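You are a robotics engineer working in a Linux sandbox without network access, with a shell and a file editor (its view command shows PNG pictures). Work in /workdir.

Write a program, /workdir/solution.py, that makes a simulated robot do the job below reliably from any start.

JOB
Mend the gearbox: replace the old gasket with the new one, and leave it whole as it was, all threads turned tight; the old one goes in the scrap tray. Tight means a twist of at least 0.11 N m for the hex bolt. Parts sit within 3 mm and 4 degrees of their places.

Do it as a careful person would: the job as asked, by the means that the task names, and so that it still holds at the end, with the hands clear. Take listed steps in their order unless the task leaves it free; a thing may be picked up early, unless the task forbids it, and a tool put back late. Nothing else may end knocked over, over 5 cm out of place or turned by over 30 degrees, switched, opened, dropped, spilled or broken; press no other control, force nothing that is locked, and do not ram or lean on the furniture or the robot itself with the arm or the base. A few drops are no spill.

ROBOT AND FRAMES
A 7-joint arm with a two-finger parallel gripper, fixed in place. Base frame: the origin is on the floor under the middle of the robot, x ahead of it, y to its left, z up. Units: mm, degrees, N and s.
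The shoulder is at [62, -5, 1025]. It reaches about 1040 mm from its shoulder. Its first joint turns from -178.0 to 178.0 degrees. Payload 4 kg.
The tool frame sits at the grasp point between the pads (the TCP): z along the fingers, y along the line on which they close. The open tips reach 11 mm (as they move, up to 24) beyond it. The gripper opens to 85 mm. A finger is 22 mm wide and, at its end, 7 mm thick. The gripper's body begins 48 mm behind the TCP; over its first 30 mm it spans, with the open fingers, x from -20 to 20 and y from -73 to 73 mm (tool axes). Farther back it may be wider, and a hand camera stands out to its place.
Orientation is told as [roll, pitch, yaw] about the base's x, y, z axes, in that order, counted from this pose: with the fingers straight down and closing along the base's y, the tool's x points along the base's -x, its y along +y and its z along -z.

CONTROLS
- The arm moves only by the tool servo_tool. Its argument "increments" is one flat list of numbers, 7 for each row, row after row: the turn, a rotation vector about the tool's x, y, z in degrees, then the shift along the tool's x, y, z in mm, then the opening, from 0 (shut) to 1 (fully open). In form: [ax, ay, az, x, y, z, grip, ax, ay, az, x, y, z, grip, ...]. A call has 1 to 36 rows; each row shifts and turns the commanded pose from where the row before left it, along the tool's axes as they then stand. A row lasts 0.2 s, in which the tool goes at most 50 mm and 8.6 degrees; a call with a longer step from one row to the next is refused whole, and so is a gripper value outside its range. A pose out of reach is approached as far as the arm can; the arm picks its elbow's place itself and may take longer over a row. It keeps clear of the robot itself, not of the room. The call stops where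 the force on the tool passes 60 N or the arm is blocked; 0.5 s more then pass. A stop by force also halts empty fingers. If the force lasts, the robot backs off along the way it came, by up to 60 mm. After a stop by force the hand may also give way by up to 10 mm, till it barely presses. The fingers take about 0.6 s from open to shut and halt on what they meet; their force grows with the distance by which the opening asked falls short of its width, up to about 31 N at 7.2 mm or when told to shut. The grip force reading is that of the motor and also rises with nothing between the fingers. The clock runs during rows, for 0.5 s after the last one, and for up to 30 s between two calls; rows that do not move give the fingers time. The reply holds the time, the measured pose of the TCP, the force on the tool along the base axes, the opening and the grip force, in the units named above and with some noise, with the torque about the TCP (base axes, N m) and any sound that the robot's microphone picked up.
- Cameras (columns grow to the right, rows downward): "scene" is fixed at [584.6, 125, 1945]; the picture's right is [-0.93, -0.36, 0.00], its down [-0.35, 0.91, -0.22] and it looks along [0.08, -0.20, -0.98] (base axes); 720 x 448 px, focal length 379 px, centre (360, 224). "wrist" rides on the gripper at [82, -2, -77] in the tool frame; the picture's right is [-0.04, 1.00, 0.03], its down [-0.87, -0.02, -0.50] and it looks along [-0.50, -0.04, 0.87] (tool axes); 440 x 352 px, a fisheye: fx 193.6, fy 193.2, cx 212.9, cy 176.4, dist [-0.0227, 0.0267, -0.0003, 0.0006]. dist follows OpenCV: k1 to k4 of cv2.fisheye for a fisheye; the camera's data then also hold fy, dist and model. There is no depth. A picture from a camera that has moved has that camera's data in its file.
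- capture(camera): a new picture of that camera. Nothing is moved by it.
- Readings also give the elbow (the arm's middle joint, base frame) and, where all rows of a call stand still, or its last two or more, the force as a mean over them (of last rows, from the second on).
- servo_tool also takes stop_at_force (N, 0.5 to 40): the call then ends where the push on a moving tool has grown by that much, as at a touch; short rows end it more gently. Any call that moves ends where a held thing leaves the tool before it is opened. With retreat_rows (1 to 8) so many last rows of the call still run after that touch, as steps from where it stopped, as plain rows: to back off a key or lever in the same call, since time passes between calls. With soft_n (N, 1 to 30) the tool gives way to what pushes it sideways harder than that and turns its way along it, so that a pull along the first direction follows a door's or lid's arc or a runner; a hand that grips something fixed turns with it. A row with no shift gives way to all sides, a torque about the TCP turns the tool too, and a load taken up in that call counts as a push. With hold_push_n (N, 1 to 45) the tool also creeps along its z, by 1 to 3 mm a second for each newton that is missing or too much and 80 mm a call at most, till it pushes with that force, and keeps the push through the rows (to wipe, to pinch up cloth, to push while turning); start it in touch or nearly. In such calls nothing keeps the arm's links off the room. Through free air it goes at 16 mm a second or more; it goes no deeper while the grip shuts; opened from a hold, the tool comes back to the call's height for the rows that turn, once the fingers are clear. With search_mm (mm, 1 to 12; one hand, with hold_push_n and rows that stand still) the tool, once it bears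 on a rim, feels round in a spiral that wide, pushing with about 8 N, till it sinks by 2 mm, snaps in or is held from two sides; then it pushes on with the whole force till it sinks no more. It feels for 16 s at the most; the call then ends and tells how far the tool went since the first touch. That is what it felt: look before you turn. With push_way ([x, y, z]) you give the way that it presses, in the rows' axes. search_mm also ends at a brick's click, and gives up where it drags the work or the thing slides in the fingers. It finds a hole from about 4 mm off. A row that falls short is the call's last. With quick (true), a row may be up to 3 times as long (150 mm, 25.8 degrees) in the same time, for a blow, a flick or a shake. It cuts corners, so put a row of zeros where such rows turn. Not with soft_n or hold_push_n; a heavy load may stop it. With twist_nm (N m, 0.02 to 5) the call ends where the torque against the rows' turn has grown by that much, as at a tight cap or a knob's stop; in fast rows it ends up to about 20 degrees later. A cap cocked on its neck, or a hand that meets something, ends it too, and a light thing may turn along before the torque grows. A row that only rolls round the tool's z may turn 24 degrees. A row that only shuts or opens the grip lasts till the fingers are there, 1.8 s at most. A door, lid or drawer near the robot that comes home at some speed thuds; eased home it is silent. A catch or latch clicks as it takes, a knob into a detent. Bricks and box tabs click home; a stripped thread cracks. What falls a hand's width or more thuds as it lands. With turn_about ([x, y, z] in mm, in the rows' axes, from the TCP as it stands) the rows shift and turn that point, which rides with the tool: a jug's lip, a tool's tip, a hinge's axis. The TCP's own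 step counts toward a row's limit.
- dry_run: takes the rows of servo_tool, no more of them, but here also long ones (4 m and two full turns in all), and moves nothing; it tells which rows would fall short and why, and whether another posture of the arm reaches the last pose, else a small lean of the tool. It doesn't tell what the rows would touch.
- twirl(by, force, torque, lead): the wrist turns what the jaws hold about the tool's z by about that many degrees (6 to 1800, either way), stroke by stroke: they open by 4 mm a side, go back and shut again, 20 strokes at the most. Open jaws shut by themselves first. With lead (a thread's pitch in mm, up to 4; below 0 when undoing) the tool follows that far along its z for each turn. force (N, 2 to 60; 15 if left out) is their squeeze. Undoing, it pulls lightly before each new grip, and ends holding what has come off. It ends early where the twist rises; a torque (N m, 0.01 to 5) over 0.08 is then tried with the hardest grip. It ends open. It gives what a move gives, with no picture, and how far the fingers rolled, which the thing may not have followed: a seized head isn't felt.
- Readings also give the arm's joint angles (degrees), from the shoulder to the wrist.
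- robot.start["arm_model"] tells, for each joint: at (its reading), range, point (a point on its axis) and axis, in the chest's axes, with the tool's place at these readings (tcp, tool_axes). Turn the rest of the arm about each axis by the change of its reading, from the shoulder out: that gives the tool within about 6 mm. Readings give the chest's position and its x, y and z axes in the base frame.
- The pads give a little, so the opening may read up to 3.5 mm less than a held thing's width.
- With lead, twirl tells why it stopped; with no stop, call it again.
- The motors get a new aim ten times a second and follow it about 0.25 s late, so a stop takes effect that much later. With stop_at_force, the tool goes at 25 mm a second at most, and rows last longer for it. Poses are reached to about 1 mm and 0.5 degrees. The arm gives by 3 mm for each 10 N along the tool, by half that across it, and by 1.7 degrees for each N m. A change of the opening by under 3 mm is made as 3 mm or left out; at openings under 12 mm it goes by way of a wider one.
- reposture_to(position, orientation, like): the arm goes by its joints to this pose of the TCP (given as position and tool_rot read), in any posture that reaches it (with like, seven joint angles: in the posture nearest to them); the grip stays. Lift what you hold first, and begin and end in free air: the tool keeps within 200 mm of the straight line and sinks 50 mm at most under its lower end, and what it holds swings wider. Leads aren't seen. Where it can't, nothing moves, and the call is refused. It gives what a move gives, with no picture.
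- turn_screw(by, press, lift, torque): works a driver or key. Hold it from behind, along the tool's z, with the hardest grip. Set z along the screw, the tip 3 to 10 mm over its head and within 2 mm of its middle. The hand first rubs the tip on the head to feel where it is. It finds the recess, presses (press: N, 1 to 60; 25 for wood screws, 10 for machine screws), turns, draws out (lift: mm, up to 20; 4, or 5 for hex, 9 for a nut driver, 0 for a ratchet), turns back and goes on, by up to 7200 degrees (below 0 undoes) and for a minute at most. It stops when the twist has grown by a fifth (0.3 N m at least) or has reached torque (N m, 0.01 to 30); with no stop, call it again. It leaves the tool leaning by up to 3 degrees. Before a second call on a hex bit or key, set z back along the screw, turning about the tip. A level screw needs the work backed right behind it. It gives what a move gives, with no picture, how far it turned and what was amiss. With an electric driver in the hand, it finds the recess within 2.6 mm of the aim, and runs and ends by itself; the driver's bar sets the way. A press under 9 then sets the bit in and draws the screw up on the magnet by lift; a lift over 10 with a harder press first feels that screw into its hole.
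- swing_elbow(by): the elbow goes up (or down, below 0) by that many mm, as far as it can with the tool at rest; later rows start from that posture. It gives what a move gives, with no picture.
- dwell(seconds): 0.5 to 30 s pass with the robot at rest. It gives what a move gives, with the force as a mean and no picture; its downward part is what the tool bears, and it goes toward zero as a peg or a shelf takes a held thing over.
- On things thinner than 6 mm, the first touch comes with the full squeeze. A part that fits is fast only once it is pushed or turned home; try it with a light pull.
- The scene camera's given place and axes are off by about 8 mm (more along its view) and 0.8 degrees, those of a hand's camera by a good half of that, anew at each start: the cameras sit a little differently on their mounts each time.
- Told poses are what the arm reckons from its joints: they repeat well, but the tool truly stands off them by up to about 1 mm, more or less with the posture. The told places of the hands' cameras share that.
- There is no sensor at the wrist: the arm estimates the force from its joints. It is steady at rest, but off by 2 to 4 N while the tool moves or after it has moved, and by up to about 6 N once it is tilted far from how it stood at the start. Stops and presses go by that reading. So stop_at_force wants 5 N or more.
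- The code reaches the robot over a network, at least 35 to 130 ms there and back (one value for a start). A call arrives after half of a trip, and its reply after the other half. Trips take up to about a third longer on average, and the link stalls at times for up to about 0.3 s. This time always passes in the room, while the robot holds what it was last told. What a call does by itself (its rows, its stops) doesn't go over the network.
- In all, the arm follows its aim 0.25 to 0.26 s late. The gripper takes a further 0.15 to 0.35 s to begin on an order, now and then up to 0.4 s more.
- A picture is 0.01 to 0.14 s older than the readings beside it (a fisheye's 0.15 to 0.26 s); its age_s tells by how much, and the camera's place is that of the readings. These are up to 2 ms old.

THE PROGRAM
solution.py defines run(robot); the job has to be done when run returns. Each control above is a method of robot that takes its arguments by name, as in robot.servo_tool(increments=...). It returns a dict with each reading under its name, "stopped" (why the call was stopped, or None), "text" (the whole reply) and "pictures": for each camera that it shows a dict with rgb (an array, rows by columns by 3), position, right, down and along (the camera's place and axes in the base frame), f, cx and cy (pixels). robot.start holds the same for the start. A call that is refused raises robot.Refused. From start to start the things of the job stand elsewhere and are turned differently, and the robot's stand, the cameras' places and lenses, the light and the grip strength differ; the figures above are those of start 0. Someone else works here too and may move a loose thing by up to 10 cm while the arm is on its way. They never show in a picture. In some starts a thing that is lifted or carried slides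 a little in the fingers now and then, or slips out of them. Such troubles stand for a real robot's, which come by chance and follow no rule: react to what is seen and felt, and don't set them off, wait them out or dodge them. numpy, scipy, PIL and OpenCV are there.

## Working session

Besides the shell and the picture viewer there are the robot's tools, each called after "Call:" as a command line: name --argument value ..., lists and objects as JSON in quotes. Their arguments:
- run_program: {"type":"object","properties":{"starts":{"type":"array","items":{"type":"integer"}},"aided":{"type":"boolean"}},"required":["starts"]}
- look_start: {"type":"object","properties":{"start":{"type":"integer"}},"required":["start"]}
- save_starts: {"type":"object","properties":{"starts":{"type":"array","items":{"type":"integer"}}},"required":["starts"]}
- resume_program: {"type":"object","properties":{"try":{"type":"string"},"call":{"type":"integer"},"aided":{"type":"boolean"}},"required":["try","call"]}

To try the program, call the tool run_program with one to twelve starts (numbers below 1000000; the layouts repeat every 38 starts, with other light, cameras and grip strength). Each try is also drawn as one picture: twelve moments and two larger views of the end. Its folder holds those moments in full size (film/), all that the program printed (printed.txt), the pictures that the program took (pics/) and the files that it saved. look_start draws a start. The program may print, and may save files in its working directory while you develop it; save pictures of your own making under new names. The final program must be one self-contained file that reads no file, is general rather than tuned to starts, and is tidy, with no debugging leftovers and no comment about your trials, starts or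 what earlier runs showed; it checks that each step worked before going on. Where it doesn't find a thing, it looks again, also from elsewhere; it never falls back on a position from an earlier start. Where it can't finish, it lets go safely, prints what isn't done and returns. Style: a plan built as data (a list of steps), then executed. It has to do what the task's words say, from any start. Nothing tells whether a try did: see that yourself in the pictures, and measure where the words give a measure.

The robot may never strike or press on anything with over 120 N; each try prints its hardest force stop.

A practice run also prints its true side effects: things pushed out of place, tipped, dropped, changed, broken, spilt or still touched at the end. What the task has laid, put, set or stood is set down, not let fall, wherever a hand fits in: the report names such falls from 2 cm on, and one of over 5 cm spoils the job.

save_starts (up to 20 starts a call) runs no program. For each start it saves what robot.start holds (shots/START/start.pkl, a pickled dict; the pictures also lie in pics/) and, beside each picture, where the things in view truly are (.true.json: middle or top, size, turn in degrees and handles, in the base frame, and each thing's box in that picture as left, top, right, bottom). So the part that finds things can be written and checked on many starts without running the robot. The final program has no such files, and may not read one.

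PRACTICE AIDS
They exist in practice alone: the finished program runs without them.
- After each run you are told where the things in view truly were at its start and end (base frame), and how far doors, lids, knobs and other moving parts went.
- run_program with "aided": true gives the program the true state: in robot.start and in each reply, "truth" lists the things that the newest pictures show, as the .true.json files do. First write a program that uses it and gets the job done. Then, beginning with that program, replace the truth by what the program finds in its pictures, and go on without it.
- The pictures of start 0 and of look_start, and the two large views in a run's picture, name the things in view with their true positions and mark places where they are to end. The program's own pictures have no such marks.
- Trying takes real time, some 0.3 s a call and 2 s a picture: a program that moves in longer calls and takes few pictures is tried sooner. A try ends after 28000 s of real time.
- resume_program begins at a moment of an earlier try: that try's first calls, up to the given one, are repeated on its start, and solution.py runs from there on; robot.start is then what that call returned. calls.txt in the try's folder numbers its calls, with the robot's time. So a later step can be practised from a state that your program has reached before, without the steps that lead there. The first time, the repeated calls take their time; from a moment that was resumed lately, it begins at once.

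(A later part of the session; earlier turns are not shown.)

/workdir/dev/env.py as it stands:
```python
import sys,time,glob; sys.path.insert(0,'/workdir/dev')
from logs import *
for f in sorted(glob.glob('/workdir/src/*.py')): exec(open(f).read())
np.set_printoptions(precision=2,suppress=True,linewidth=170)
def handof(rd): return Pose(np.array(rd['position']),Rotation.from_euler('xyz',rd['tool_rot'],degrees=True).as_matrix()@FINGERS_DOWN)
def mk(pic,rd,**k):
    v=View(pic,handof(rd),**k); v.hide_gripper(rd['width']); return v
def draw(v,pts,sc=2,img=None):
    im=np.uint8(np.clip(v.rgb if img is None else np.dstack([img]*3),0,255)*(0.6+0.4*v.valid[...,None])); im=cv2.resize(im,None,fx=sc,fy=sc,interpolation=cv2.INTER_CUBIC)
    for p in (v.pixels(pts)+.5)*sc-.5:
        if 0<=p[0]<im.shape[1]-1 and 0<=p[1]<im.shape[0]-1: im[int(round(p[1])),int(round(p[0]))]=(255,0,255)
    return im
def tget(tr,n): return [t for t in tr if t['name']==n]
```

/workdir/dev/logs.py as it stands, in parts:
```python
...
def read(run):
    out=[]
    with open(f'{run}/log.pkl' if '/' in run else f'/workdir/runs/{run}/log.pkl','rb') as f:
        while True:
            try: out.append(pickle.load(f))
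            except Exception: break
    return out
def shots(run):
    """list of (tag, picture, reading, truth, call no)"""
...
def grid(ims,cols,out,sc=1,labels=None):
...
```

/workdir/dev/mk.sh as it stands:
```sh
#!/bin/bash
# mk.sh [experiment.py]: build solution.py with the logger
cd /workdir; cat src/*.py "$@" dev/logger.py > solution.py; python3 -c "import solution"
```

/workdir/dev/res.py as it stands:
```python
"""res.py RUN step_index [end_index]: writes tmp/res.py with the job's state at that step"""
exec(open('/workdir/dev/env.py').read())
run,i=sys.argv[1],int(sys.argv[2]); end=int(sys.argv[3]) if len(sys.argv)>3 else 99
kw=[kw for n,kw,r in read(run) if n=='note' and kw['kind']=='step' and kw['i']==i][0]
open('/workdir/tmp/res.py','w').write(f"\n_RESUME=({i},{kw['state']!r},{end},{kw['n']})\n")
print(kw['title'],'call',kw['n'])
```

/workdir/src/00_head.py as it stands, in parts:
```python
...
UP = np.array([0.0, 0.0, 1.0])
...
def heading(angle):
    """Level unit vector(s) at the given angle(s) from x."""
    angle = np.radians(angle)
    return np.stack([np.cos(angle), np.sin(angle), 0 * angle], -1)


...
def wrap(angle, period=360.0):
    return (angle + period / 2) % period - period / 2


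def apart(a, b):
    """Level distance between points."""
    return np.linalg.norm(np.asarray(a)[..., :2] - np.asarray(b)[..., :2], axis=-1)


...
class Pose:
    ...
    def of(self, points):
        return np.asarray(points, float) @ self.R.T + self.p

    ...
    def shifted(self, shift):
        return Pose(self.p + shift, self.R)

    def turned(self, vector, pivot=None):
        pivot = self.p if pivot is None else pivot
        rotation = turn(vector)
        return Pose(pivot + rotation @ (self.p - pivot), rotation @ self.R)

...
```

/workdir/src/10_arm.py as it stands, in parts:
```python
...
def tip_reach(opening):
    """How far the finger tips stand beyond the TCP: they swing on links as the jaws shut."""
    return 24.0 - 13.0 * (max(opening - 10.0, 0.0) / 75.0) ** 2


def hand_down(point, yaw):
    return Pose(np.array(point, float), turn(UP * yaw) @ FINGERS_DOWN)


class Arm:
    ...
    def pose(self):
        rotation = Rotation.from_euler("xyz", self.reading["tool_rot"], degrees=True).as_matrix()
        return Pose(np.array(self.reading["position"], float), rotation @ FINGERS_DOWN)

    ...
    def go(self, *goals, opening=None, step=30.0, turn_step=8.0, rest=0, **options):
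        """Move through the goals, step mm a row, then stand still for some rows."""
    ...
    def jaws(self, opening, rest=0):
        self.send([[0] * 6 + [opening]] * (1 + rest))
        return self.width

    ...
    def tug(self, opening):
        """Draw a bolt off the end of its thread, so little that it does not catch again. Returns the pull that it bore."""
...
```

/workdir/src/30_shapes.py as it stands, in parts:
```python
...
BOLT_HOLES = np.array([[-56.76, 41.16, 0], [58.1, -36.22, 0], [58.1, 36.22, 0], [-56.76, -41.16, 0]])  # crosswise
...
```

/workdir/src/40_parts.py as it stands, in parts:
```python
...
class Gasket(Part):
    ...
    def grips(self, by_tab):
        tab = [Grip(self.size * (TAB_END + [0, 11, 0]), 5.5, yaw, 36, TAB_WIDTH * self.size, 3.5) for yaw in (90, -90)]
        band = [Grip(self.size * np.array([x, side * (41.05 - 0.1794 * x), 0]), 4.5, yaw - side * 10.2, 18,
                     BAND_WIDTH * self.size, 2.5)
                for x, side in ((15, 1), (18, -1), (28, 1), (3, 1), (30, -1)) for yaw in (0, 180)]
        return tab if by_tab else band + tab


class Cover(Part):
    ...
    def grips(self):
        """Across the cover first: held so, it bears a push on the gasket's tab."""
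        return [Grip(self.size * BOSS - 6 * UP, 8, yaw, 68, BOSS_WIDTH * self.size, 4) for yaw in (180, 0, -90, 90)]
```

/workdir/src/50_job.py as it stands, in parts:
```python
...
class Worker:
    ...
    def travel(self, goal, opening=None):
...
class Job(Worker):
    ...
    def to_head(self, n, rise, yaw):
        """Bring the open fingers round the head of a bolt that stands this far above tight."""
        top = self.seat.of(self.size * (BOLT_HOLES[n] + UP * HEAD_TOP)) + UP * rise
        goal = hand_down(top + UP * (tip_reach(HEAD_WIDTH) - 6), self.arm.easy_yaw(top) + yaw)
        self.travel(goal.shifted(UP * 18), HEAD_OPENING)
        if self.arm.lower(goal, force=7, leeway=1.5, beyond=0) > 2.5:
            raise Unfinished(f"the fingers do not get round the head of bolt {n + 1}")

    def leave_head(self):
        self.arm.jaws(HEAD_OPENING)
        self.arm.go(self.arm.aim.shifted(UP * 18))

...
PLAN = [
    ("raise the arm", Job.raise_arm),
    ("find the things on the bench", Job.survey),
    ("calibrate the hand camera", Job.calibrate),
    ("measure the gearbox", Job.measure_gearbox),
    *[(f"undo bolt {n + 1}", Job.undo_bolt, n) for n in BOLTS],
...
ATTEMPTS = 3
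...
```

```bash
cd /workdir; python3 dev/trace.py 038_start13 'new gasket on' | sed -n 1,32p | cut -c1-150; python3 dev/trace.py 038_start37 'new gasket on' | sed -n 1,34p | cut -c1-150; for r in 22 12 14 33; do python3 dev/trace.py 038_start$r 'new gasket on' -q | grep -E 'lower|feel' | tr '\n' ' '; echo; done
```

```text
## 10 lay the new gasket on the housing @ 167
168 servo 544.4 [660.4, 185.3, 862.2] [   0    0 -102] F [0 1 0] w 18.3   
169 cap ('new g', [613, 198, 812], -92, 0) ('side ', [733, -52, 814], -5, 0)
    fit the new gasket v1 f3 sh 1.00 moved 0.1 tilt 0.0 err [ 0.4 -0.9 -1.4] 0.1 ttilt 0
170 servo 545.6 [660.9, 186.2, 845.3] [   0    0 -102] F [-1  0  3] w 18.3   
171 servo 548.2 [660.9, 186.3, 830.7] [   0    0 -102] F [ 0 -1  2] w 18.3   
     lower -0.1
172 servo 549.4 [660.9, 186.3, 830.7] [   0    0 -102] F [ 0 -1  2] w 7.0   
173 servo 551.6 [660.6, 186.4, 862.7] [   0    0 -102] F [-1  1 -2] w 7.0   
174 servo 556.0 [600.5, -108.8, 957.1] [   0    0 -102] F [ 1  1 -1] w 7.0   
175 cap ('new g', [554, -98, 939], -92, 0) ('hex b', [668, -91, 815], -67, 0)
    fit the new gasket v1 f6 sh 0.96 moved 1.6 tilt 0.3 err [ 0.2 -0.1 -1. ] 0.4 ttilt 0
176 servo 557.9 [599.2, -108.9, 882.4] [   0    0 -101] F [-1  1 -1] w 7.0   
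177 cap ('new g', [553, -99, 864], -91, 0) ('hex b', [668, -91, 815], -67, 0)
    fit the new gasket v1 f6 sh 0.99 moved 0.4 tilt 0.2 err [ 0.2  0.2 -0.7] -0.1 ttilt 0
178 servo 559.0 [599.5, -109.0, 878.7] [   0    0 -101] F [0 1 0] w 7.0   
179 servo 561.6 [599.1, -109.1, 870.2] [   0    0 -101] F [0 2 0] w 7.0 stopped in row 10: the force on the tool changed by as much   
180 servo 563.0 [599.1, -109.0, 870.2] [   0    0 -101] F [0 2 0] w 7.0 stopped in row 4: the force on the tool changed by as much a  
     lower 6.1
181 servo 580.2 [598.9, -109.4, 870.2] [   0    0 -101] F [-1  5  6] w 7.0   
     feel_in 6.1
182 servo 582.0 [597.5, -111.7, 885.9] [   0    0 -101] F [-2  0 -3] w 7.0   
     trouble Unfinished('the new gasket stopped 6 mm above its place')
183 servo 586.0 [659.6, 184.4, 951.4] [   0    0 -102] F [ 0 -1 -1] w 7.0   
184 servo 593.8 [659.8, 185.0, 897.7] [   0    0 -102] F [0 1 1] w 7.0   
185 servo 601.5 [659.3, 185.3, 844.8] [   0    0 -102] F [0 1 0] w 7.0   
186 servo 604.9 [659.4, 186.2, 830.6] [   0    0 -102] F [-1  2  0] w 7.0 stopped in row 14: the force on the tool changed by as much   
     lower 1.0
187 servo 606.1 [659.4, 186.2, 830.5] [   0    0 -102] F [-1  2 -1] w 18.3   
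188 servo 608.1 [659.4, 185.6, 860.3] [   0    0 -102] F [ 0  1 -2] w 18.3   
## 10 lay the new gasket on the housing @ 188
189 servo 609.5 [659.4, 185.6, 862.4] [   0    0 -102] F [-1 -1 -2] w 18.3   
## 10 lay the new gasket on the housing @ 178
179 servo 592.1 [823.5, 243.9, 867.8] [   0   35 -106] F [ 0 -1  1] w 17.6   
180 cap ('new g', [779, 269, 816], -95, 0) ('hex b', [805, -5, 822], 3, 0)
    fit the new gasket v1 f3 sh 1.00 moved 0.2 tilt 0.0 err [-0.2 -0.   0. ] -0.5 ttilt 0
181 servo 593.4 [823.1, 243.7, 850.6] [   0   35 -106] F [ 0 -1  0] w 17.6   
182 servo 596.0 [823.5, 243.8, 836.0] [   0   35 -106] F [0 0 3] w 17.6   
     lower 0.4
183 servo 597.1 [823.4, 243.5, 835.5] [   0   35 -106] F [-1 -1  2] w 7.6   
184 servo 599.5 [823.4, 243.1, 867.7] [   0   35 -106] F [-1  0  0] w 7.6   
185 servo 603.6 [733.9, -35.1, 964.2] [   0   35 -103] F [-1 -2  0] w 7.6   
186 cap ('new g', [688, -12, 945], -93, 0) ('hex b', [805, -5, 822], 3, 0)
    fit the new gasket v1 f6 sh 1.00 moved 1.0 tilt 0.0 err [0.1 0.1 0.8] 0.2 ttilt 0
187 servo 605.5 [734.4, -35.1, 890.7] [   0   35 -103] F [-1  0  0] w 7.6   
188 cap ('new g', [688, -13, 872], -93, 0) ('hex b', [805, -5, 822], 3, 0)
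    fit the new gasket v1 f6 sh 1.00 moved 0.5 tilt 0.2 err [0.7 0.7 0.3] 0.1 ttilt 0
189 servo 606.5 [734.4, -35.3, 887.7] [   0   35 -103] F [-1 -1  1] w 7.6   
190 servo 609.0 [734.2, -34.2, 880.1] [   0   35 -103] F [1 0 2] w 7.6 stopped in row 10: the force on the tool changed by as much   
191 servo 610.5 [734.2, -34.3, 880.1] [   0   35 -103] F [0 0 1] w 7.6 stopped in row 5: the force on the tool changed by as much a  
     lower 7.2
192 servo 617.1 [734.4, -34.4, 879.6] [   0   35 -103] F [0 0 1] w 7.6 stopped in row 10: it sank and bears again, or is held from   
     feel_in 6.7
193 servo 618.9 [734.7, -34.7, 899.6] [   0   35 -103] F [-1 -2 -1] w 7.6   
     trouble Unfinished('the new gasket stopped 7 mm above its place')
194 servo 622.6 [824.6, 244.2, 963.8] [   4   37 -104] F [ 0 -3  0] w 7.6   
195 servo 630.4 [823.9, 244.2, 910.2] [   2   36 -104] F [ 2  0 -1] w 7.6   
196 servo 638.1 [823.7, 243.9, 856.3] [   0   36 -105] F [-1 -1 -1] w 7.6   
197 servo 642.3 [823.9, 243.9, 835.6] [   0   35 -106] F [ 0 -2  2] w 7.6 stopped in row 18: the force on the tool changed by as much   
     lower 1.3
198 servo 643.5 [823.8, 244.0, 835.5] [   0   35 -106] F [ 0 -2  2] w 17.6   
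199 servo 645.5 [823.5, 244.0, 865.5] [   0   35 -106] F [ 2 -1 -1] w 17.6   
## 10 lay the new gasket on the housing @ 199
200 servo 646.8 [824.3, 243.2, 867.4] [   0   35 -106] F [ 2 -1 -1] w 17.6   
201 cap ('new g', [779, 269, 816], -96, 0) ('hex b', [805, -5, 822], 3, 0)
    fit the new gasket v1 f3 sh 1.00 moved 0.7 tilt 0.0 err [0.3 0.5 0. ] 0.4 ttilt 0
     lower 3.5      lower 3.0      lower -0.2      lower 3.6 
     lower -0.3      lower 4.9 
     lower 0.3      lower 3.1 
     lower 3.9      lower 3.7      lower -0.2      lower 3.2 
```

```bash
cd /workdir && python3 dev/trace.py 038_start33 'take the cover|cover back' | sed -n 10,70p | cut -c1-150; for r in 22 12 14; do python3 dev/trace.py 038_start$r 'inspect' -q | grep -E 'bolt_rise|tab' | tr -s ' \n' ' '; echo; done
```

```text
119 cap ('side ', [686, -142, 870], -94, 0) ('old g', [674, -141, 849], -94, 0)
    fit the cover v1 f3 sh 0.90 moved 0.2 tilt 0.0 err [-1.   0.4 -1.2] 0.4 ttilt 0
120 servo 486.8 [682.3, -133.0, 916.0] [ 0 15 86] F [ 2  1 -1] w 68.4   
121 servo 489.9 [682.2, -133.0, 898.2] [ 0 15 86] F [1 0 1] w 68.4   
     lower 0.1
122 servo 491.7 [682.1, -132.9, 897.9] [ 0 15 86] F [1 0 1] w 40.1   
123 servo 494.2 [682.4, -133.0, 930.6] [ 0 15 86] F [ 1  0 -5] w 40.1   
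124 servo 495.8 [681.9, -133.0, 959.6] [ 0 15 86] F [ 3  0 -7] w 40.1   
125 cap ('side ', [685, -142, 931], -94, 1) ('hex b', [642, -192, 923], -108, 1)
    fit the cover v1 f6 sh 0.97 moved 1.1 tilt 1.0 err [-0.5  0.6 -0.5] 0.6 ttilt 1
     tab_shows -0.1
126 servo 500.9 [850.1, -23.1, 959.5] [  0  19 178] F [ 1 -1 -4] w 40.1   
127 cap ('side ', [861, -20, 933], -2, 4) ('hex b', [913, -62, 928], -16, 4)
    fit the cover v1 f6 sh 0.90 moved 1.3 tilt 3.2 err [-0.2 -0.6 -1.9] 0.2 ttilt 4
128 servo 503.1 [849.9, -23.2, 865.4] [ -1  16 178] F [ 0 -1 -5] w 40.1   
129 cap ('side ', [859, -20, 838], -2, 1) ('hex b', [914, 12, 831], -14, 1)
    fit the cover v1 f6 sh 0.91 moved 0.5 tilt 0.3 err [ 0.1 -0.5 -1.3] 0.2 ttilt 1
130 servo 504.6 [850.0, -23.2, 862.2] [ -1  16 178] F [ 1  1 -2] w 40.1   
131 servo 508.7 [850.4, -23.3, 843.2] [ -1  16 178] F [-2  1  0] w 40.1 stopped in row 17: the force on the tool changed by as much   
     lower -0.2
132 servo 509.9 [850.5, -23.3, 843.5] [ -1  16 178] F [0 1 0] w 68.4   
133 servo 512.0 [849.7, -23.1, 873.5] [ -1  16 178] F [ 1  2 -1] w 68.4   
134 cap ('side ', [860, -20, 815], -2, 0) ('hex b', [795, -63, 816], 116, 0)
    fit the cover v1 f3 sh 0.74 moved 0.8 tilt 0.0 err [-0.4  0.  -0.4] 0.4 ttilt 0
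## 11 put the cover back @ 199
200 servo 659.9 [850.8, -23.1, 874.0] [  0  15 178] F [ 1  0 -1] w 67.9   
201 cap ('side ', [860, -20, 815], -2, 0) ('hex b', [795, -63, 816], 116, 0)
    fit the cover v1 f3 sh 0.75 moved 0.7 tilt 0.6 err [-0.5  0.1 -1.9] 0.5 ttilt 0
202 servo 661.2 [851.5, -22.7, 860.9] [  0  15 178] F [ 0 -1  1] w 67.9   
203 servo 664.5 [851.6, -23.1, 842.6] [  0  15 178] F [4 1 0] w 67.9   
     lower 0.2
204 servo 666.5 [851.6, -23.0, 842.6] [  0  15 179] F [2 1 1] w 40.3   
205 servo 668.9 [851.5, -22.9, 873.9] [  0  15 179] F [ 0 -1 -4] w 40.3   
206 servo 674.0 [682.3, -132.5, 959.5] [ 0 16 87] F [ 1  1 -4] w 40.3   
207 cap ('side ', [686, -141, 932], -94, 1) ('hex b', [643, -192, 925], -108, 1)
    fit the cover v1 f6 sh 0.97 moved 2.4 tilt 1.7 err [-0.4  0.2 -0.4] 0.5 ttilt 1
208 servo 675.9 [683.0, -133.5, 919.1] [ 2 16 87] F [ 2  0 -4] w 40.3   
209 cap ('side ', [685, -141, 891], -94, 1) ('new g', [674, -141, 849], -94, 0)
    fit the cover v1 f6 sh 0.96 moved 0.4 tilt 0.3 err [ 0.2 -0.4 -0.3] -0.1 ttilt 1
210 servo 677.2 [683.2, -134.0, 915.5] [ 2 16 87] F [ 2  1 -5] w 40.3   
211 servo 679.4 [682.8, -133.9, 906.9] [ 2 16 87] F [-1  1 -6] w 40.3 stopped in row 8: the force on the tool changed by as much a  
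212 servo 681.8 [682.7, -133.4, 899.2] [ 2 16 87] F [ 2  1 -2] w 40.3 stopped in row 9: the force on the tool changed by as much a  
     lower 2.0
213 servo 683.1 [683.1, -133.5, 899.0] [ 2 16 87] F [ 2 -2  0] w 68.4   
214 servo 685.2 [683.0, -133.2, 929.3] [ 2 16 87] F [ 1  1 -2] w 68.4   
215 servo 691.1 [672.7, -166.6, 952.6] [   0    0 -122] F [1 0 0] w 85.2   
216 cap ('side ', [686, -141, 870], -94, 0) ('hex b', [642, -192, 869], -57, 0)
217 servo 696.5 [670.3, -105.2, 952.4] [ 0  0 98] F [ 1 -1 -1] w 85.2   
218 cap ('side ', [686, -141, 870], -94, 0) ('hex b', [645, -75, 869], 20, 0)
    fit the cover v2 f6 sh 0.76 moved 0.9 tilt 0.7 err [-0.7 -0.3 -1.4] 0.3 ttilt 0
 bolt_rise 0.6 bolt_rise 1.2 bolt_rise 3.3 bolt_rise -0.0 bolt_rise 1.0 bolt_rise 0.9 bolt_rise 2.6 bolt_rise 0.6 tab_shows 1.6 
 bolt_rise -0.3 bolt_rise -1.3 bolt_rise 1.8 bolt_rise -0.5 tab_shows 1.2 
 bolt_rise -1.0 bolt_rise -0.3 bolt_rise 1.7 bolt_rise -1.1 tab_shows 1.2 
```

```bash
cd /workdir && python3 - <<'EOF'
exec(open('/workdir/dev/env.py').read())
n=0;prev=None
for name,kw,r in read('038_start33'):
    if name=='mark' and 214<n<292: print('#',r)
    if name in('start','note','mark'): continue
    n+=1
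    if 216<n<236 or 278<n<290:
        T=[t for t in tget(r.get('truth',[]),'hex bolt') if t['centre'][0]>700 and t['centre'][1]>-120]
        print(n,name[:5],r.get('position'),r.get('tool_rot'),r.get('contact_force'),r.get('width'),[(t['centre'],t['yaw'],t['tilt']) for t in T],(r.get('stopped') or '')[:60],r.get('sound',''))
for run,ns in (('038_start13',(179,180,181,182)),('038_start37',(190,191,192))):
    n=0
    for name,kw,r in read(run):
        if name in('start','note','mark'): continue
        n+=1
        if n in ns: print(run,n,[(t['centre'],t['yaw'],t['tilt']) for t in tget(r['truth'],'new gasket')])
    print([kw['state'] for name,kw,r in read(run) if name=='note' and kw['kind']=='step'][-1]['seat'][0])
EOF
```

```text
217 servo [670.3, -105.2, 952.4] [0.1, 0.2, 97.8] [1.0, -0.7, -1.0] 85.2 []  
218 captu None None None None [([844.0, 66.0, 802.0], 145.0, 80)]  
# screw bolt 1 in
219 servo [727.2, -80.6, 924.4] [0.2, 0.0, -37.1] [1.3, 0.1, -1.4] 25.2 [([844.0, 66.0, 802.0], 145.0, 80)]  
220 servo [727.9, -81.1, 906.1] [0.2, 0.0, -37.1] [1.5, 0.5, 0.0] 25.2 [([844.0, 66.0, 802.0], 145.0, 80)]  
221 servo [727.4, -81.1, 905.6] [-0.2, -0.1, 23.0] [1.7, -0.2, -0.2] 0.0 [([844.0, 66.0, 802.0], 145.0, 80)]  
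222 servo [727.6, -81.1, 905.7] [0.1, -0.1, -36.6] [0.8, 0.9, -0.7] 24.7 [([844.0, 66.0, 802.0], 145.0, 80)]  
223 servo [728.0, -80.4, 904.1] [0.0, -0.2, 22.9] [2.8, 0.3, -0.1] 0.0 [([844.0, 66.0, 802.0], 145.0, 80)]  
224 servo [728.1, -81.4, 905.0] [0.0, -0.2, -36.8] [1.5, 1.8, 0.6] 24.7 [([844.0, 66.0, 802.0], 145.0, 80)]  
225 servo [728.4, -80.2, 904.3] [0.0, -0.1, 23.0] [2.2, -0.5, -0.4] 0.0 [([844.0, 66.0, 802.0], 145.0, 80)]  
226 servo [727.8, -81.6, 903.5] [0.1, 0.0, -36.8] [0.8, -2.4, 0.7] 24.7 [([844.0, 66.0, 802.0], 145.0, 80)]  
227 servo [727.7, -80.8, 902.8] [0.0, -0.2, 23.0] [0.3, 0.8, 0.0] 0.0 [([844.0, 66.0, 802.0], 145.0, 80)]  
228 servo [727.4, -81.8, 902.1] [0.0, 0.0, -36.7] [0.1, 1.1, -1.9] 24.7 [([844.0, 66.0, 802.0], 145.0, 80)]  
229 servo [728.2, -80.8, 901.6] [-0.1, 0.0, 22.9] [1.4, 1.3, 0.6] 0.0 [([844.0, 66.0, 802.0], 145.0, 80)]  
230 servo [728.2, -80.5, 902.0] [0.1, -0.1, -36.8] [0.7, 1.8, -0.9] 24.7 [([844.0, 66.0, 802.0], 145.0, 80)]  
231 servo [727.6, -81.1, 900.4] [-0.2, 0.0, 22.9] [3.3, 1.0, 0.8] 0.0 [([844.0, 66.0, 802.0], 145.0, 80)]  
232 servo [727.8, -81.5, 900.2] [0.0, 0.0, -36.6] [0.8, 1.5, -0.6] 24.7 [([844.0, 66.0, 802.0], 145.0, 80)]  
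233 servo [727.9, -81.3, 900.6] [0.0, -0.1, -36.9] [0.9, 1.4, -0.6] 24.7 [([844.0, 66.0, 802.0], 145.0, 80)]  
234 servo [727.8, -81.4, 917.8] [0.0, 0.0, -36.9] [1.9, 0.2, -1.6] 24.7 [([844.0, 66.0, 802.0], 145.0, 80)]  
# screw bolt 2 in
235 servo [642.0, -191.7, 924.5] [0.2, 0.2, -48.3] [2.9, 0.6, 1.6] 24.7 [([844.0, 66.0, 802.0], 145.0, 80)]  
# screw bolt 3 in
# screw bolt 4 in
279 servo [644.8, -74.6, 900.6] [0.1, -0.2, 22.8] [0.5, 2.5, 0.6] 12.5 [([844.0, 66.0, 802.0], 145.0, 80)]  
280 servo [644.5, -76.0, 900.2] [0.0, 0.1, -37.3] [2.1, 0.0, -0.2] 25.2 [([844.0, 66.0, 802.0], 145.0, 80)]  
281 servo [644.4, -75.7, 900.3] [-0.1, 0.1, -37.4] [2.1, 0.9, -0.6] 25.2 [([844.0, 66.0, 802.0], 145.0, 80)]  
282 servo [644.7, -75.5, 918.2] [-0.1, 0.0, -37.4] [3.3, 1.0, -0.7] 25.2 [([844.0, 66.0, 802.0], 145.0, 80)]  
# tighten bolt 1
283 servo [727.1, -81.3, 917.6] [-0.2, 0.0, 173.0] [1.7, 2.6, 1.1] 25.2 [([844.0, 66.0, 802.0], 145.0, 80)]  
284 servo [727.9, -80.7, 900.3] [-0.2, 0.1, 173.0] [0.5, 0.5, 0.1] 25.2 [([844.0, 66.0, 802.0], 145.0, 80)]  
285 twirl [727.9, -80.7, 900.3] [-0.2, 0.1, 173.0] [0.6, 0.5, -0.1] 0.0 [([844.0, 66.0, 802.0], 145.0, 80)] the jaws are shut, and hold nothing 
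286 twirl [727.9, -80.7, 900.3] [-0.2, 0.1, 173.0] [0.6, 0.5, 0.0] 0.0 [([844.0, 66.0, 802.0], 145.0, 80)] the jaws are shut, and hold nothing 
287 servo [727.9, -80.7, 900.3] [-0.2, 0.1, 173.0] [0.6, 0.5, -0.1] 24.7 [([844.0, 66.0, 802.0], 145.0, 80)]  
288 servo [728.2, -80.2, 917.9] [-0.2, 0.0, 173.0] [1.4, 0.5, 0.3] 24.7 [([844.0, 66.0, 802.0], 145.0, 80)]  
# tighten bolt 1
289 servo [727.2, -80.9, 918.2] [0.5, 0.0, 173.0] [1.6, 0.2, -0.6] 24.7 [([844.0, 66.0, 802.0], 145.0, 80)]  
038_start13 179 [([552.0, -99.0, 851.0], -91.0, 0)]
038_start13 180 [([552.0, -99.0, 851.0], -91.0, 0)]
038_start13 181 [([552.0, -99.0, 851.0], -91.0, 1)]
038_start13 182 [([551.0, -101.0, 867.0], -91.0, 1)]
[561.103529748958, -93.44291277204556, 845.8535536095646]
038_start37 190 [([688.0, -11.0, 861.0], -93.0, 0)]
038_start37 191 [([688.0, -11.0, 861.0], -93.0, 0)]
038_start37 192 [([688.0, -12.0, 861.0], -92.0, 0)]
[697.4991445227079, -6.553859225699678, 855.3795972955052]
```

```bash
cd /workdir && python3 - <<'EOF'
exec(open('/workdir/dev/env.py').read())
n=0;prev=None
for name,kw,r in read('038_start33'):
    if name=='mark' and 130<n<210: print('#',r)
    if name in('start','note','mark'): continue
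    n+=1
    if 130<n<210:
        T=[(t['centre'],t['yaw'],t['tilt']) for t in tget(r.get('truth',[]),'hex bolt') if t['centre'][0]<880 and t['centre'][1]>0]
        if T!=prev or r.get('sound') or name=='capture': print(n,name[:5],r.get('t'),r.get('position'),r.get('tool_rot'),r.get('width'),T,(r.get('stopped') or '')[:60],r.get('sound',''))
        prev=T
EOF
```

```text
131 servo 508.7 [850.4, -23.3, 843.2] [-0.7, 15.8, 178.0] 40.1 [] stopped in row 17: the force on the tool changed by as much  
134 captu None None None None [([797.0, 21.0, 816.0], -2.0, 0)]  
# put the old gasket in the scrap tray
136 captu None None None None [([797.0, 21.0, 816.0], -2.0, 0)]  
138 captu None None None None []  
140 captu None None None None [([797.0, 21.0, 816.0], -2.0, 0)]  
142 captu None None None None [([797.0, 21.0, 816.0], -2.0, 0)]  
144 captu None None None None [([797.0, 21.0, 816.0], -2.0, 0)]  
146 captu None None None None [([797.0, 21.0, 816.0], -2.0, 0)]  
148 captu None None None None [([797.0, 21.0, 816.0], -2.0, 0)]  
150 captu None None None None [([797.0, 21.0, 816.0], -2.0, 0)]  
156 captu None None None None []  
158 captu None None None None []  
165 captu None None None None [([797.0, 21.0, 816.0], -2.0, 0)]  
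167 captu None None None None []  
# lay the new gasket on the housing
169 captu None None None None [([797.0, 21.0, 816.0], -2.0, 0)]  
176 captu None None None None []  
183 captu None None None None []  
189 captu None None None None [([797.0, 21.0, 816.0], -2.0, 0)]  
191 captu None None None None [([797.0, 21.0, 816.0], -2.0, 0)]  
197 captu None None None None [([797.0, 21.0, 816.0], -2.0, 0)]  
199 captu None None None None [([797.0, 21.0, 816.0], -2.0, 0)]  
# put the cover back
201 captu None None None None [([797.0, 21.0, 816.0], -2.0, 0)]  
205 servo 668.9 [851.5, -22.9, 873.9] [0.0, 15.3, 178.6] 40.3 [([798.0, 22.0, 839.0], -2.0, 0)]  
206 servo 674.0 [682.3, -132.5, 959.5] [0.1, 16.3, 86.6] 40.3 []  
207 captu None None None None []  
209 captu None None None None []  
```

```bash
cd /workdir && python3 - <<'EOF'
exec(open('/workdir/dev/env.py').read())
S=[s for s in shots('038_start33') if s[4] in (129,201,207,209,216,218)]
grid([np.uint8(s[1]['rgb']) for s in S],3,'tmp/a.png',1,[s[4] for s in S])
n=0
for name,kw,r in read('038_start33'):
    if name in('start','note','mark'): continue
    n+=1
    if 204<=n<=218: print(n,[([int(v) for v in t['centre']],t['tilt']) for t in tget(r.get('truth',[]),'hex bolt')],r.get('sound',''))
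    if n==206: print(r['text'][:600])
EOF
```

```text
204 [([797, 21, 816], 0), ([795, -63, 816], 0), ([914, 12, 816], 0), ([912, -61, 816], 0)] 
205 [([798, 22, 839], 0), ([795, -62, 839], 0), ([914, 13, 839], 0), ([912, -61, 839], 0)] 
206 [([729, -80, 923], 1), ([646, -75, 923], 1), ([717, -197, 925], 1), ([643, -192, 925], 1)] 
t: 674.0
position: [682.3, -132.5, 959.5]
tool_rot: [0.1, 16.3, 86.6]
contact_force: [1.1, 1.0, -3.7]
mean force: [1.1, 0.91, -3.84]
ft_torque: [-0.17, 0.2, -0.15]
width: 40.3
gripper_force: 29.7
joint angles: [16.7, 58.0, 64.8, 50.3, -35.3, 86.8, -65.9]
elbow: [406.9, 95.2, 1243.0]
joints allow a turn about the tool's z of: [120.0, -270.0]
chest position: [0.1, -0.1, 1024.9]
chest axes: [[1.0, 0.0, -0.0001], [0.0, 1.0, 0.0], [0.0001, 0.0, 1.0]]
207 [([717, -197, 925], 1), ([643, -192, 925], 1)] 
208 [([716, -197, 883], 1), ([642, -192, 885], 1)] 
209 [([716, -197, 883], 1), ([642, -192, 885], 1)] 
210 [([716, -198, 879], 2), ([643, -193, 882], 2)] 
211 [([716, -197, 871], 3), ([642, -192, 869], 0)] 
212 [([716, -197, 869], 0), ([642, -192, 869], 0)] 
213 [([716, -197, 869], 0), ([642, -192, 869], 0)] 
214 [([716, -197, 869], 0), ([642, -192, 869], 0)] 
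215 [([716, -197, 869], 0), ([642, -192, 869], 0)] 
216 [([645, -75, 869], 0), ([716, -197, 869], 0), ([642, -192, 869], 0)] 
217 [([645, -75, 869], 0), ([716, -197, 869], 0), ([642, -192, 869], 0)] 
218 [([844, 66, 802], 80), ([645, -75, 869], 0), ([716, -197, 869], 0), ([642, -192, 869], 0)] 
```

View /workdir/tmp/a.png

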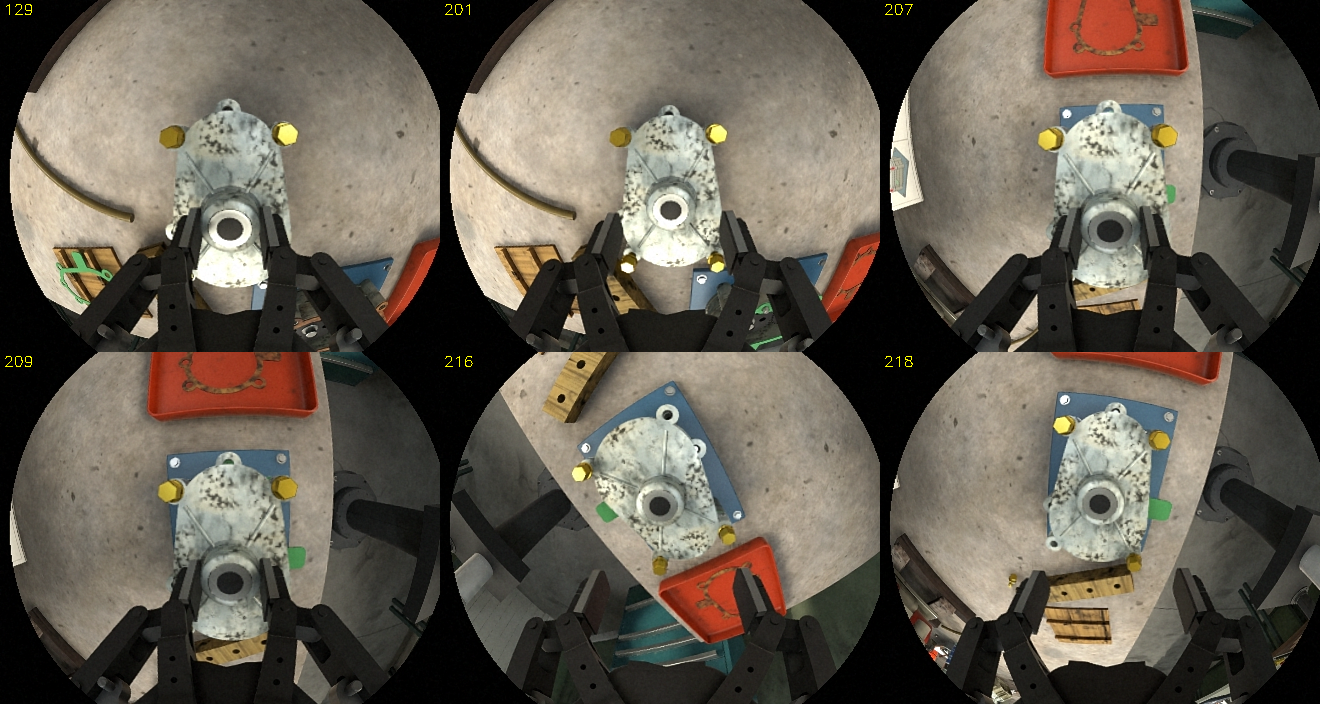

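```bash
cd /workdir && python3 dev/res.py 038_start33 11 12 && python3 - <<'EOF'
exec(open('/workdir/dev/env.py').read())
n=0;C={}
for name,kw,r in read('038_start33'):
    if name in('start','note','mark'): continue
    n+=1
    if 210<=n<=214: C[n]=kw
open('tmp/ex23.py','w').write('_C=%r\n'%C+'''
def _test(job):
    robot=job.arm.robot
    robot.capture(camera='scene')
    for n,kw in _C.items():
        r=robot.servo_tool(**kw)
        print(n,r['position'],r['contact_force'],[([round(v,1) for v in t['centre']],t['tilt']) for t in r['truth'] if t['name'] in('hex bolt','side cover','new gasket')],r.get('sound',''))
    r=robot.capture(camera='scene'); print([([round(v,1) for v in t['centre']],t['tilt']) for t in r['truth'] if t['name'] in('hex bolt',)])
PLAN[11]=('test',_test); ATTEMPTS=1
''')
EOF
dev/mk.sh tmp/res.py tmp/ex23.py; sed -n 208,216p runs/038_start33/calls.txt | cut -c1-200
```

```text
put the cover back call 199
208 675.9 s servo_tool
209 676.1 s capture
210 677.2 s servo_tool
211 679.4 s servo_tool
212 681.8 s servo_tool
213 683.1 s servo_tool
214 685.2 s servo_tool
215 691.1 s servo_tool
216 691.2 s capture
```

Call:
resume_program --try "038_start33" --call 209 --aided true

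```text
start 33: the program ran to its end; ended at 686 s after 7 calls; force stops 0; side effects: none; picture: runs/039_start33/film.png
truly, at the start (base frame, mm): new gasket middle [717.0, 208.0, 812.0], turned 94.0 degrees; side cover middle [686.0, -142.0, 870.0], turned -94.0 degrees; hex bolt middle [716.0, -197.0, 863.0], turned -126.0 degrees; hex bolt middle [642.0, -192.0, 862.0], turned -94.0 degrees; old gasket middle [674.0, -141.0, 849.0], turned -94.0 degrees; scrap top [658.0, -389.0, 799.0], turned -94.0 degrees; bolt block middle [713.0, 43.0, 809.0], turned -70.0 degrees; gasket rest middle [712.0, 197.0, 803.0], turned -81.0 degrees
truly, at the end (base frame, mm): new gasket middle [674.0, -141.0, 849.0], turned -94.0 degrees; side cover middle [685.0, -142.0, 870.0], turned -94.0 degrees; hex bolt middle [729.0, -81.0, 869.0], turned -80.0 degrees; hex bolt middle [645.0, -75.0, 869.0], turned 27.0 degrees; hex bolt middle [716.0, -197.0, 869.0], turned -124.0 degrees; hex bolt middle [642.0, -192.0, 869.0], turned -105.0 degrees; old gasket middle [659.0, -389.0, 800.0], turned -94.0 degrees; scrap top [658.0, -389.0, 799.0], turned -94.0 degrees; bolt block middle [713.0, 43.0, 809.0], turned -70.0 degrees; scrap tray middle [658.0, -389.0, 809.0], turned -94.0 degrees; gasket rest middle [712.0, 197.0, 803.0], turned -81.0 degrees
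truly, parts that move: fuel tap turns from 0 (shut) to 60 (open) degrees: 0.1 at the start, 0.1 to 0.1 on the way, 0.1 at the end; choke lever turns from 0 (shut) to 45 (open) degrees: -0 at the start, -0 to -0 on the way, -0 at the end; throttle lever turns from 0 (shut) to 30 (open) degrees: 0 at the start, 0 to 0 on the way, 0 at the end
210 [683.4, -133.4, 915.6] [1.2, 0.0, -4.2] [([674.0, -141.0, 849.0], 0), ([686.0, -141.0, 888.0], 2), ([716.0, -197.0, 879.0], 2), ([643.0, -192.0, 882.0], 2)] 
211 [683.0, -133.8, 899.5] [0.1, 0.2, -2.3] [([674.0, -141.0, 849.0], 0), ([686.0, -142.0, 871.0], 1), ([716.0, -197.0, 869.0], 0), ([642.0, -192.0, 869.0], 0)] 
212 [682.9, -133.8, 899.3] [1.5, -0.1, -3.1] [([674.0, -141.0, 849.0], 0), ([686.0, -142.0, 871.0], 1), ([716.0, -197.0, 869.0], 0), ([642.0, -192.0, 869.0], 0)] 
213 [683.0, -133.8, 899.5] [2.1, 0.2, -0.6] [([674.0, -141.0, 849.0], 0), ([685.0, -142.0, 870.0], 0), ([716.0, -197.0, 869.0], 0), ([642.0, -192.0, 869.0], 0)] 
214 [683.5, -133.2, 928.8] [1.3, 1.0, -2.0] [([674.0, -141.0, 849.0], 0), ([685.0, -142.0, 870.0], 0), ([716.0, -197.0, 869.0], 0), ([642.0, -192.0, 869.0], 0)] 
[([716.0, -197.0, 869.0], 0), ([642.0, -192.0, 869.0], 0)]
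The gearbox is mended.
```

```bash
cd /workdir && (head -1 tmp/ex23.py; cat <<'EOF'
def run(robot):
    r=robot.servo_tool(**_C[211]); print(r['text'][:400])
EOF
) > solution.py
```

```text
(no output)
```

Call:
resume_program --try "038_start33" --call 210 --aided true

```text
start 33: the program ran to its end; ended at 680 s after 1 calls; force stops 0; side effects: gc cover is still touched; picture: runs/040_start33/film.png
truly, at the start (base frame, mm): new gasket middle [717.0, 208.0, 812.0], turned 94.0 degrees; side cover middle [686.0, -142.0, 870.0], turned -94.0 degrees; hex bolt middle [716.0, -197.0, 863.0], turned -126.0 degrees; hex bolt middle [642.0, -192.0, 862.0], turned -94.0 degrees; old gasket middle [674.0, -141.0, 849.0], turned -94.0 degrees; scrap top [658.0, -389.0, 799.0], turned -94.0 degrees; bolt block middle [713.0, 43.0, 809.0], turned -70.0 degrees; gasket rest middle [712.0, 197.0, 803.0], turned -81.0 degrees
truly, at the end (base frame, mm): new gasket middle [674.0, -140.0, 849.0], turned -94.0 degrees; side cover middle [686.0, -142.0, 879.0], turned -94.0 degrees; hex bolt middle [846.0, 42.0, 805.0], turned -4.0 degrees; hex bolt middle [716.0, -197.0, 871.0], turned -109.0 degrees; hex bolt middle [642.0, -192.0, 869.0], turned -57.0 degrees; old gasket middle [659.0, -389.0, 800.0], turned -94.0 degrees; scrap top [658.0, -389.0, 799.0], turned -94.0 degrees; bolt block middle [713.0, 43.0, 809.0], turned -70.0 degrees; scrap tray middle [658.0, -389.0, 809.0], turned -94.0 degrees; gasket rest middle [712.0, 197.0, 803.0], turned -81.0 degrees
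t: 679.4
position: [682.8, -133.9, 906.9]
tool_rot: [2.0, 15.7, 86.9]
contact_force: [-1.0, 0.9, -5.6]
ft_torque: [-0.42, 0.06, -0.01]
width: 40.3
gripper_force: 29.3
joint angles: [16.6, 62.1, 64.1, 52.6, -37.6, 83.8, -65.3]
elbow: [420.9, 98.0, 1217.0]
joints allow a turn about the tool's z of: [120.0, -270.0]
chest position: [0.1, -0.2, 1024.9]
chest axes: [[1.0, 0.0, -0.0001], [0.0, 1.0, 0.000
```

```bash
cd /workdir && python3 dev/res.py 038_start33 8 9 && cat > tmp/ex24.py <<'EOF'
def _test(job):
    arm=job.arm; robot=arm.robot; rng=np.random.default_rng(1)
    cover=job.cover; grip=cover.grips()[0]
    hand=hand_down(grip.point+UP*(tip_reach(grip.width)-grip.depth),grip.yaw); hand=hand.turned(hand.R[:,1]*0,grip.point)
    goal=job.seat@hand; H=job.seat.of(BOLT_HOLES*job.size); present=[0,1,2,3]
    def bolts():
        row=['-']*4
        for t in robot.truth['hex bolt']:
            d=apart(H,t['centre'])
            if d.min()<8: row[int(d.argmin())]='%d/%d'%(t['centre'][2]-869,t['tilt'])
        return row
    for trial in range(24):
        job.travel(goal.shifted(UP*32),68); robot.capture(camera='wrist'); arm.go(goal,step=4,rest=1); arm.jaws(0)
        st=arm.go(goal.shifted(UP*24),step=4,stop_at_force=15)
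        if st: print('held'); arm.go(goal,step=2)
        else:
            off=heading(rng.uniform(0,360))*rng.uniform(0,2.2); rot=heading(rng.uniform(0,360))*rng.uniform(0,3)+UP*rng.normal()*0.5
            g=goal.turned(rot,job.seat.p).shifted(off)
            arm.go(g.shifted(UP*24),g.shifted(UP*17),step=3); log=[]
            for k in range(3):
                st=arm.go(g.shifted(-UP*6),step=1.5,stop_at_force=6); left=arm.pose.p[2]-g.p[2]; log.append('%.1f %s'%(left,' '.join(bolts())))
                if left<4: break
            print(trial,np.round(off[:2],1),np.round(rot,1),' | '.join(log))
        arm.jaws(68); arm.go(arm.aim.shifted(UP*30)); row=bolts()
        now=[n for n in range(4) if row[n]!='-']
        if now!=present: print('   LOST',row)
        present=now
        if len(now)<2 or robot.truth['side cover'][0]['centre'][2]>872: print('end',robot.truth['side cover'][0]['centre']); break
        for n in present:
            job.to_head(n,7,-60); arm.tug(25); job.leave_head()
PLAN[8]=('test',_test); ATTEMPTS=1
EOF
dev/mk.sh tmp/res.py tmp/ex24.py
```

```text
take the cover off call 111
```

Call:
resume_program --try "038_start33" --call 111 --aided true

```text
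start 33: the simulator could not run this start; take another
```

```bash
cd /workdir; ls -t runs | head -3; ls runs/$(ls -t runs | head -1); cat runs/$(ls -t runs | head -1)/printed.txt | head -40
```

```text
041_start33
040_start33
039_start33
log.pkl
pics
printed.txt
solution.py
0 [-2.1 -0.2] [1.8 2.2 0.5] 6.7 0/0 0/0 0/0 0/0 | 2.0 0/0 0/0 0/0 0/0
held
2 [-1.6  0.8] [-1.4  0.9  0.1] 2.4 0/0 0/0 0/0 0/0
3 [ 0.  -1.2] [-1.1  2.1 -0.2] 2.5 0/0 0/0 0/0 0/0
4 [-0.3  0.1] [-0.5  0.3 -0.1] 1.0 0/0 0/0 0/0 0/0
held
6 [ 0.  -0.6] [-2.9  0.3 -1.4] 9.1 0/0 0/0 0/0 0/0 | 3.3 0/0 0/0 0/0 0/0
held
8 [-0.2 -1.2] [-0.1  0.5  0.1] 0.4 0/0 0/0 0/0 0/0
held
held
11 [1.  0.9] [ 0.3 -1.8  0.3] 0.9 0/0 0/0 0/0 0/0
12 [1.1 0.3] [-0.2  0.   0.1] 5.4 0/0 0/0 0/0 0/0 | 5.4 0/0 0/0 0/0 0/0 | 5.4 0/0 0/0 0/0 0/0
held
held
held
16 [ 0.8 -1. ] [-0.2  2.5 -0. ] 3.1 0/0 0/0 0/0 0/0
17 [-1.7 -0.1] [1.5 2.  0.4] 1.4 0/0 0/0 0/0 0/0
```

```bash
cd /workdir && ls -la --time-style=full-iso runs/041_start33 | head; cat > tmp/t10.py <<'EOF'
exec(open('/workdir/dev/env.py').read())
L=read(sys.argv[1]); calls=[]; line=''
for name,kw,r in L:
    if name=='note' and kw['kind']=='tug':
        c=calls[-5:]
        B=[min(tget(x[2]['truth'],'hex bolt'),key=lambda t:apart(t['centre'],x[2]['position'])) for x in c]
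        line+=' [p%.1f dz%.1f w%.1f/%.1f y%+d,%+d,%+d]'%(kw['left'],c[2][2]['position'][2]-c[1][2]['position'][2],c[1][2]['width'],c[2][2]['width'],*[wrap(B[i+1]['yaw']-B[i]['yaw']) for i in range(3)])
    if name in('start','note','mark'): continue
    calls.append((name,kw,r))
    if kw.get('stop_at_force')==15 and line: print('HELD' if r['stopped'] else 'free',line); line=''
print(len(calls),calls[-1][0],calls[-1][2].get('t'),calls[-1][2].get('position'))
EOF
python3 tmp/t10.py 041_start33; for r in 12 13 14 22 33 37; do python3 tmp/t10.py 038_start$r | head -1; done
```

```text
total 11368
drwxr-xr-x  4 agent agent     4096 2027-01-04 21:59:39.822450721 +0000 .
drwxr-xr-x 67 agent agent     4096 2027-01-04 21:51:45.118430699 +0000 ..
drwxr-xr-x  2 agent agent    36864 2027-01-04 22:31:10.751169100 +0000 .link
-rw-r--r--  1 agent agent 11521232 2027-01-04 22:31:10.748748979 +0000 log.pkl
drwxr-xr-x  2 agent agent     4096 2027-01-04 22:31:09.627462497 +0000 pics
-rw-r--r--  1 agent agent      632 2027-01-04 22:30:17.782528243 +0000 printed.txt
-rw-r--r--  1 agent agent    60658 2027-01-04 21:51:45.123438333 +0000 solution.py
HELD  [p-1.0 dz2.7 w12.5/12.5 y+0,+60,+9] [p0.2 dz2.4 w13.9/12.5 y+0,+43,+0] [p0.2 dz2.3 w12.5/12.5 y+0,+60,+0] [p0.3 dz2.5 w13.2/12.5 y+2,+70,-2]
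free  [p-1.0 dz2.4 w12.5/12.5 y-9,+60,+0] [p0.2 dz2.6 w12.5/12.5 y+1,+61,-1] [p0.1 dz1.9 w12.5/12.5 y-9,+60,-2] [p0.1 dz3.0 w13.9/13.9 y+0,+60,-1]
free  [p-0.2 dz2.5 w13.2/12.5 y+0,+69,-1] [p0.2 dz2.2 w12.5/12.5 y-2,+60,-1] [p0.2 dz2.3 w12.7/12.5 y+1,+63,+2] [p-0.8 dz2.6 w14.4/14.4 y+0,+59,+14]
free  [p0.1 dz3.2 w13.7/12.5 y+0,+73,-2] [p0.2 dz2.2 w12.5/12.5 y+0,+60,+0] [p0.2 dz2.2 w13.2/12.5 y+0,+70,-2] [p0.1 dz2.5 w13.2/12.5 y+1,+68,+0]
HELD  [p0.1 dz3.0 w12.5/12.5 y-4,+60,-1] [p0.1 dz2.0 w12.5/12.5 y+0,+61,-1] [p0.3 dz2.4 w13.9/13.9 y+0,+48,+2] [p0.2 dz2.1 w12.5/12.5 y+0,+60,-1]
free  [p0.2 dz2.8 w12.5/12.5 y+0,+60,+1] [p1.4 dz2.6 w12.5/12.5 y+0,+60,+7] [p0.6 dz2.0 w13.7/12.5 y+0,+73,-1] [p0.7 dz2.1 w12.5/12.5 y+2,+60,+1]
HELD  [p0.3 dz3.0 w13.9/13.9 y+0,+60,-33] [p-0.1 dz3.0 w12.5/12.5 y+0,+60,+3] [p0.2 dz3.3 w12.5/12.5 y-3,+60,-1] [p0.3 dz2.1 w12.7/12.5 y+0,+62,+1]
free  [p0.2 dz1.9 w13.2/12.5 y+2,+68,-1] [p0.4 dz2.4 w12.5/12.5 y-1,+60,-1] [p0.2 dz2.0 w12.5/12.5 y+0,+60,+0] [p1.1 dz2.8 w12.5/12.5 y+0,+59,+3]
HELD  [p0.3 dz2.2 w13.9/12.5 y+0,+35,+2] [p0.2 dz3.0 w13.7/12.5 y+0,+72,-7] [p-0.5 dz2.7 w12.5/12.5 y-14,+60,+1] [p0.2 dz2.5 w13.9/13.7 y-1,+59,-8]
HELD  [p0.3 dz2.4 w12.5/12.5 y-2,+58,+1] [p0.3 dz2.3 w12.5/12.5 y+7,+61,+0] [p0.0 dz2.2 w12.5/12.5 y+0,+61,+0] [p0.1 dz3.2 w12.5/12.5 y-8,+59,+2]
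free  [p0.2 dz2.4 w13.9/13.9 y+0,+60,+1] [p0.3 dz1.9 w12.5/12.5 y-6,+61,+1] [p1.5 dz2.4 w12.5/12.5 y+0,+60,+1] [p0.1 dz2.3 w13.9/13.9 y+0,+59,-3]
free  [p0.2 dz2.8 w13.9/13.9 y+0,+59,+4] [p1.6 dz2.3 w13.9/12.5 y+0,+78,+1] [p0.1 dz2.1 w12.5/12.5 y+0,+58,+0] [p0.9 dz2.1 w13.9/13.9 y+0,+57,-8]
HELD  [p0.0 dz3.0 w13.7/12.5 y+0,+42,+2] [p1.0 dz2.7 w12.5/12.5 y+0,+63,+0] [p1.1 dz2.5 w12.5/12.5 y+0,+60,+6] [p-0.8 dz2.5 w13.9/12.5 y+0,+35,+0]
HELD  [p0.2 dz3.0 w12.5/12.5 y+0,+58,+2] [p0.8 dz3.0 w12.5/12.5 y+0,+60,+0] [p0.9 dz2.4 w12.5/12.5 y-4,+60,-3] [p-1.1 dz2.1 w12.5/12.5 y+0,+60,+0]
HELD  [p0.0 dz2.9 w12.5/12.5 y+0,+60,+1] [p-1.6 dz2.7 w13.7/12.5 y+0,+73,+2] [p0.8 dz2.6 w13.9/13.9 y+0,+60,+30] [p-0.6 dz2.7 w13.9/12.5 y+0,+38,-7]
free  [p0.4 dz2.3 w12.5/12.5 y-1,+59,+1] [p-0.2 dz2.3 w12.5/12.5 y-4,+60,-1] [p-1.3 dz3.0 w12.5/12.5 y-12,+60,+3] [p0.1 dz2.5 w12.5/12.5 y+8,+58,+0]
free  [p0.2 dz2.9 w12.5/12.5 y+1,+61,+0] [p0.1 dz1.9 w12.5/12.5 y-1,+60,-1] [p0.2 dz2.5 w12.5/12.5 y+1,+60,+1] [p0.7 dz2.5 w13.7/12.5 y+0,+44,+2]
737 servo_tool 2000.6 [682.4, -136.4, 897.2]
free  [p-0.1 dz2.5 w12.4/12.4 y+0,+60,+0] [p0.3 dz2.5 w12.4/12.4 y+0,+60,-2] [p0.6 dz2.3 w12.4/12.4 y+0,+60,+0] [p-0.5 dz2.3 w12.4/12.4 y+0,+60,-3]
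free  [p0.0 dz2.5 w12.1/12.1 y+0,+60,-1] [p-1.4 dz2.2 w12.1/12.1 y+0,+60,+8] [p1.2 dz1.4 w12.1/12.1 y+0,+60,+5] [p-0.1 dz2.0 w12.1/12.1 y+1,+60,+1]
free  [p0.1 dz2.2 w13.0/13.0 y+0,+60,+1] [p0.1 dz2.1 w13.0/13.0 y+0,+60,+0] [p0.3 dz2.2 w13.0/13.0 y+0,+60,+0] [p0.2 dz2.9 w13.0/13.0 y+0,+60,-1]
free  [p0.2 dz2.6 w12.8/12.8 y+0,+59,-2] [p-0.1 dz2.8 w12.8/12.8 y+0,+60,+3] [p0.4 dz2.5 w12.8/13.2 y+0,+59,+0] [p0.0 dz2.7 w13.2/13.2 y+1,+62,-8]
free  [p0.3 dz2.8 w12.5/12.5 y+0,+60,+2] [p0.5 dz2.2 w12.5/12.5 y+0,+59,+1] [p0.2 dz3.0 w12.5/12.5 y+0,+60,+2] [p0.2 dz2.5 w12.5/12.5 y+0,+59,+2]
free  [p0.0 dz3.0 w12.8/12.8 y+0,+60,+2] [p0.3 dz3.3 w12.8/12.8 y+0,+60,-1] [p0.2 dz2.0 w12.8/12.8 y+0,+60,+0] [p0.2 dz1.9 w12.8/12.8 y+0,+60,+0]
```

```bash
cd /workdir && python3 - <<'EOF'
exec(open('/workdir/dev/env.py').read())
L=[x for x in read('041_start33') if x[0]=='servo_tool'][-3:]
for n,kw,r in L: print({k:v for k,v in kw.items() if k!='increments'},len(kw['increments'])//7,r['t'],r['position'],r['width'])
EOF
cat > solution.py <<'EOF'
def run(robot):
    for i in range(72):
        r=robot.dwell(seconds=30)
    print(r['t'])
EOF
```

```text
{} 1 1995.5 [644.4, -74.8, 924.2] 25.2
{} 9 1997.9 [682.0, -135.9, 929.3] 68.9
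{} 9 2000.6 [682.4, -136.4, 897.2] 68.9
```

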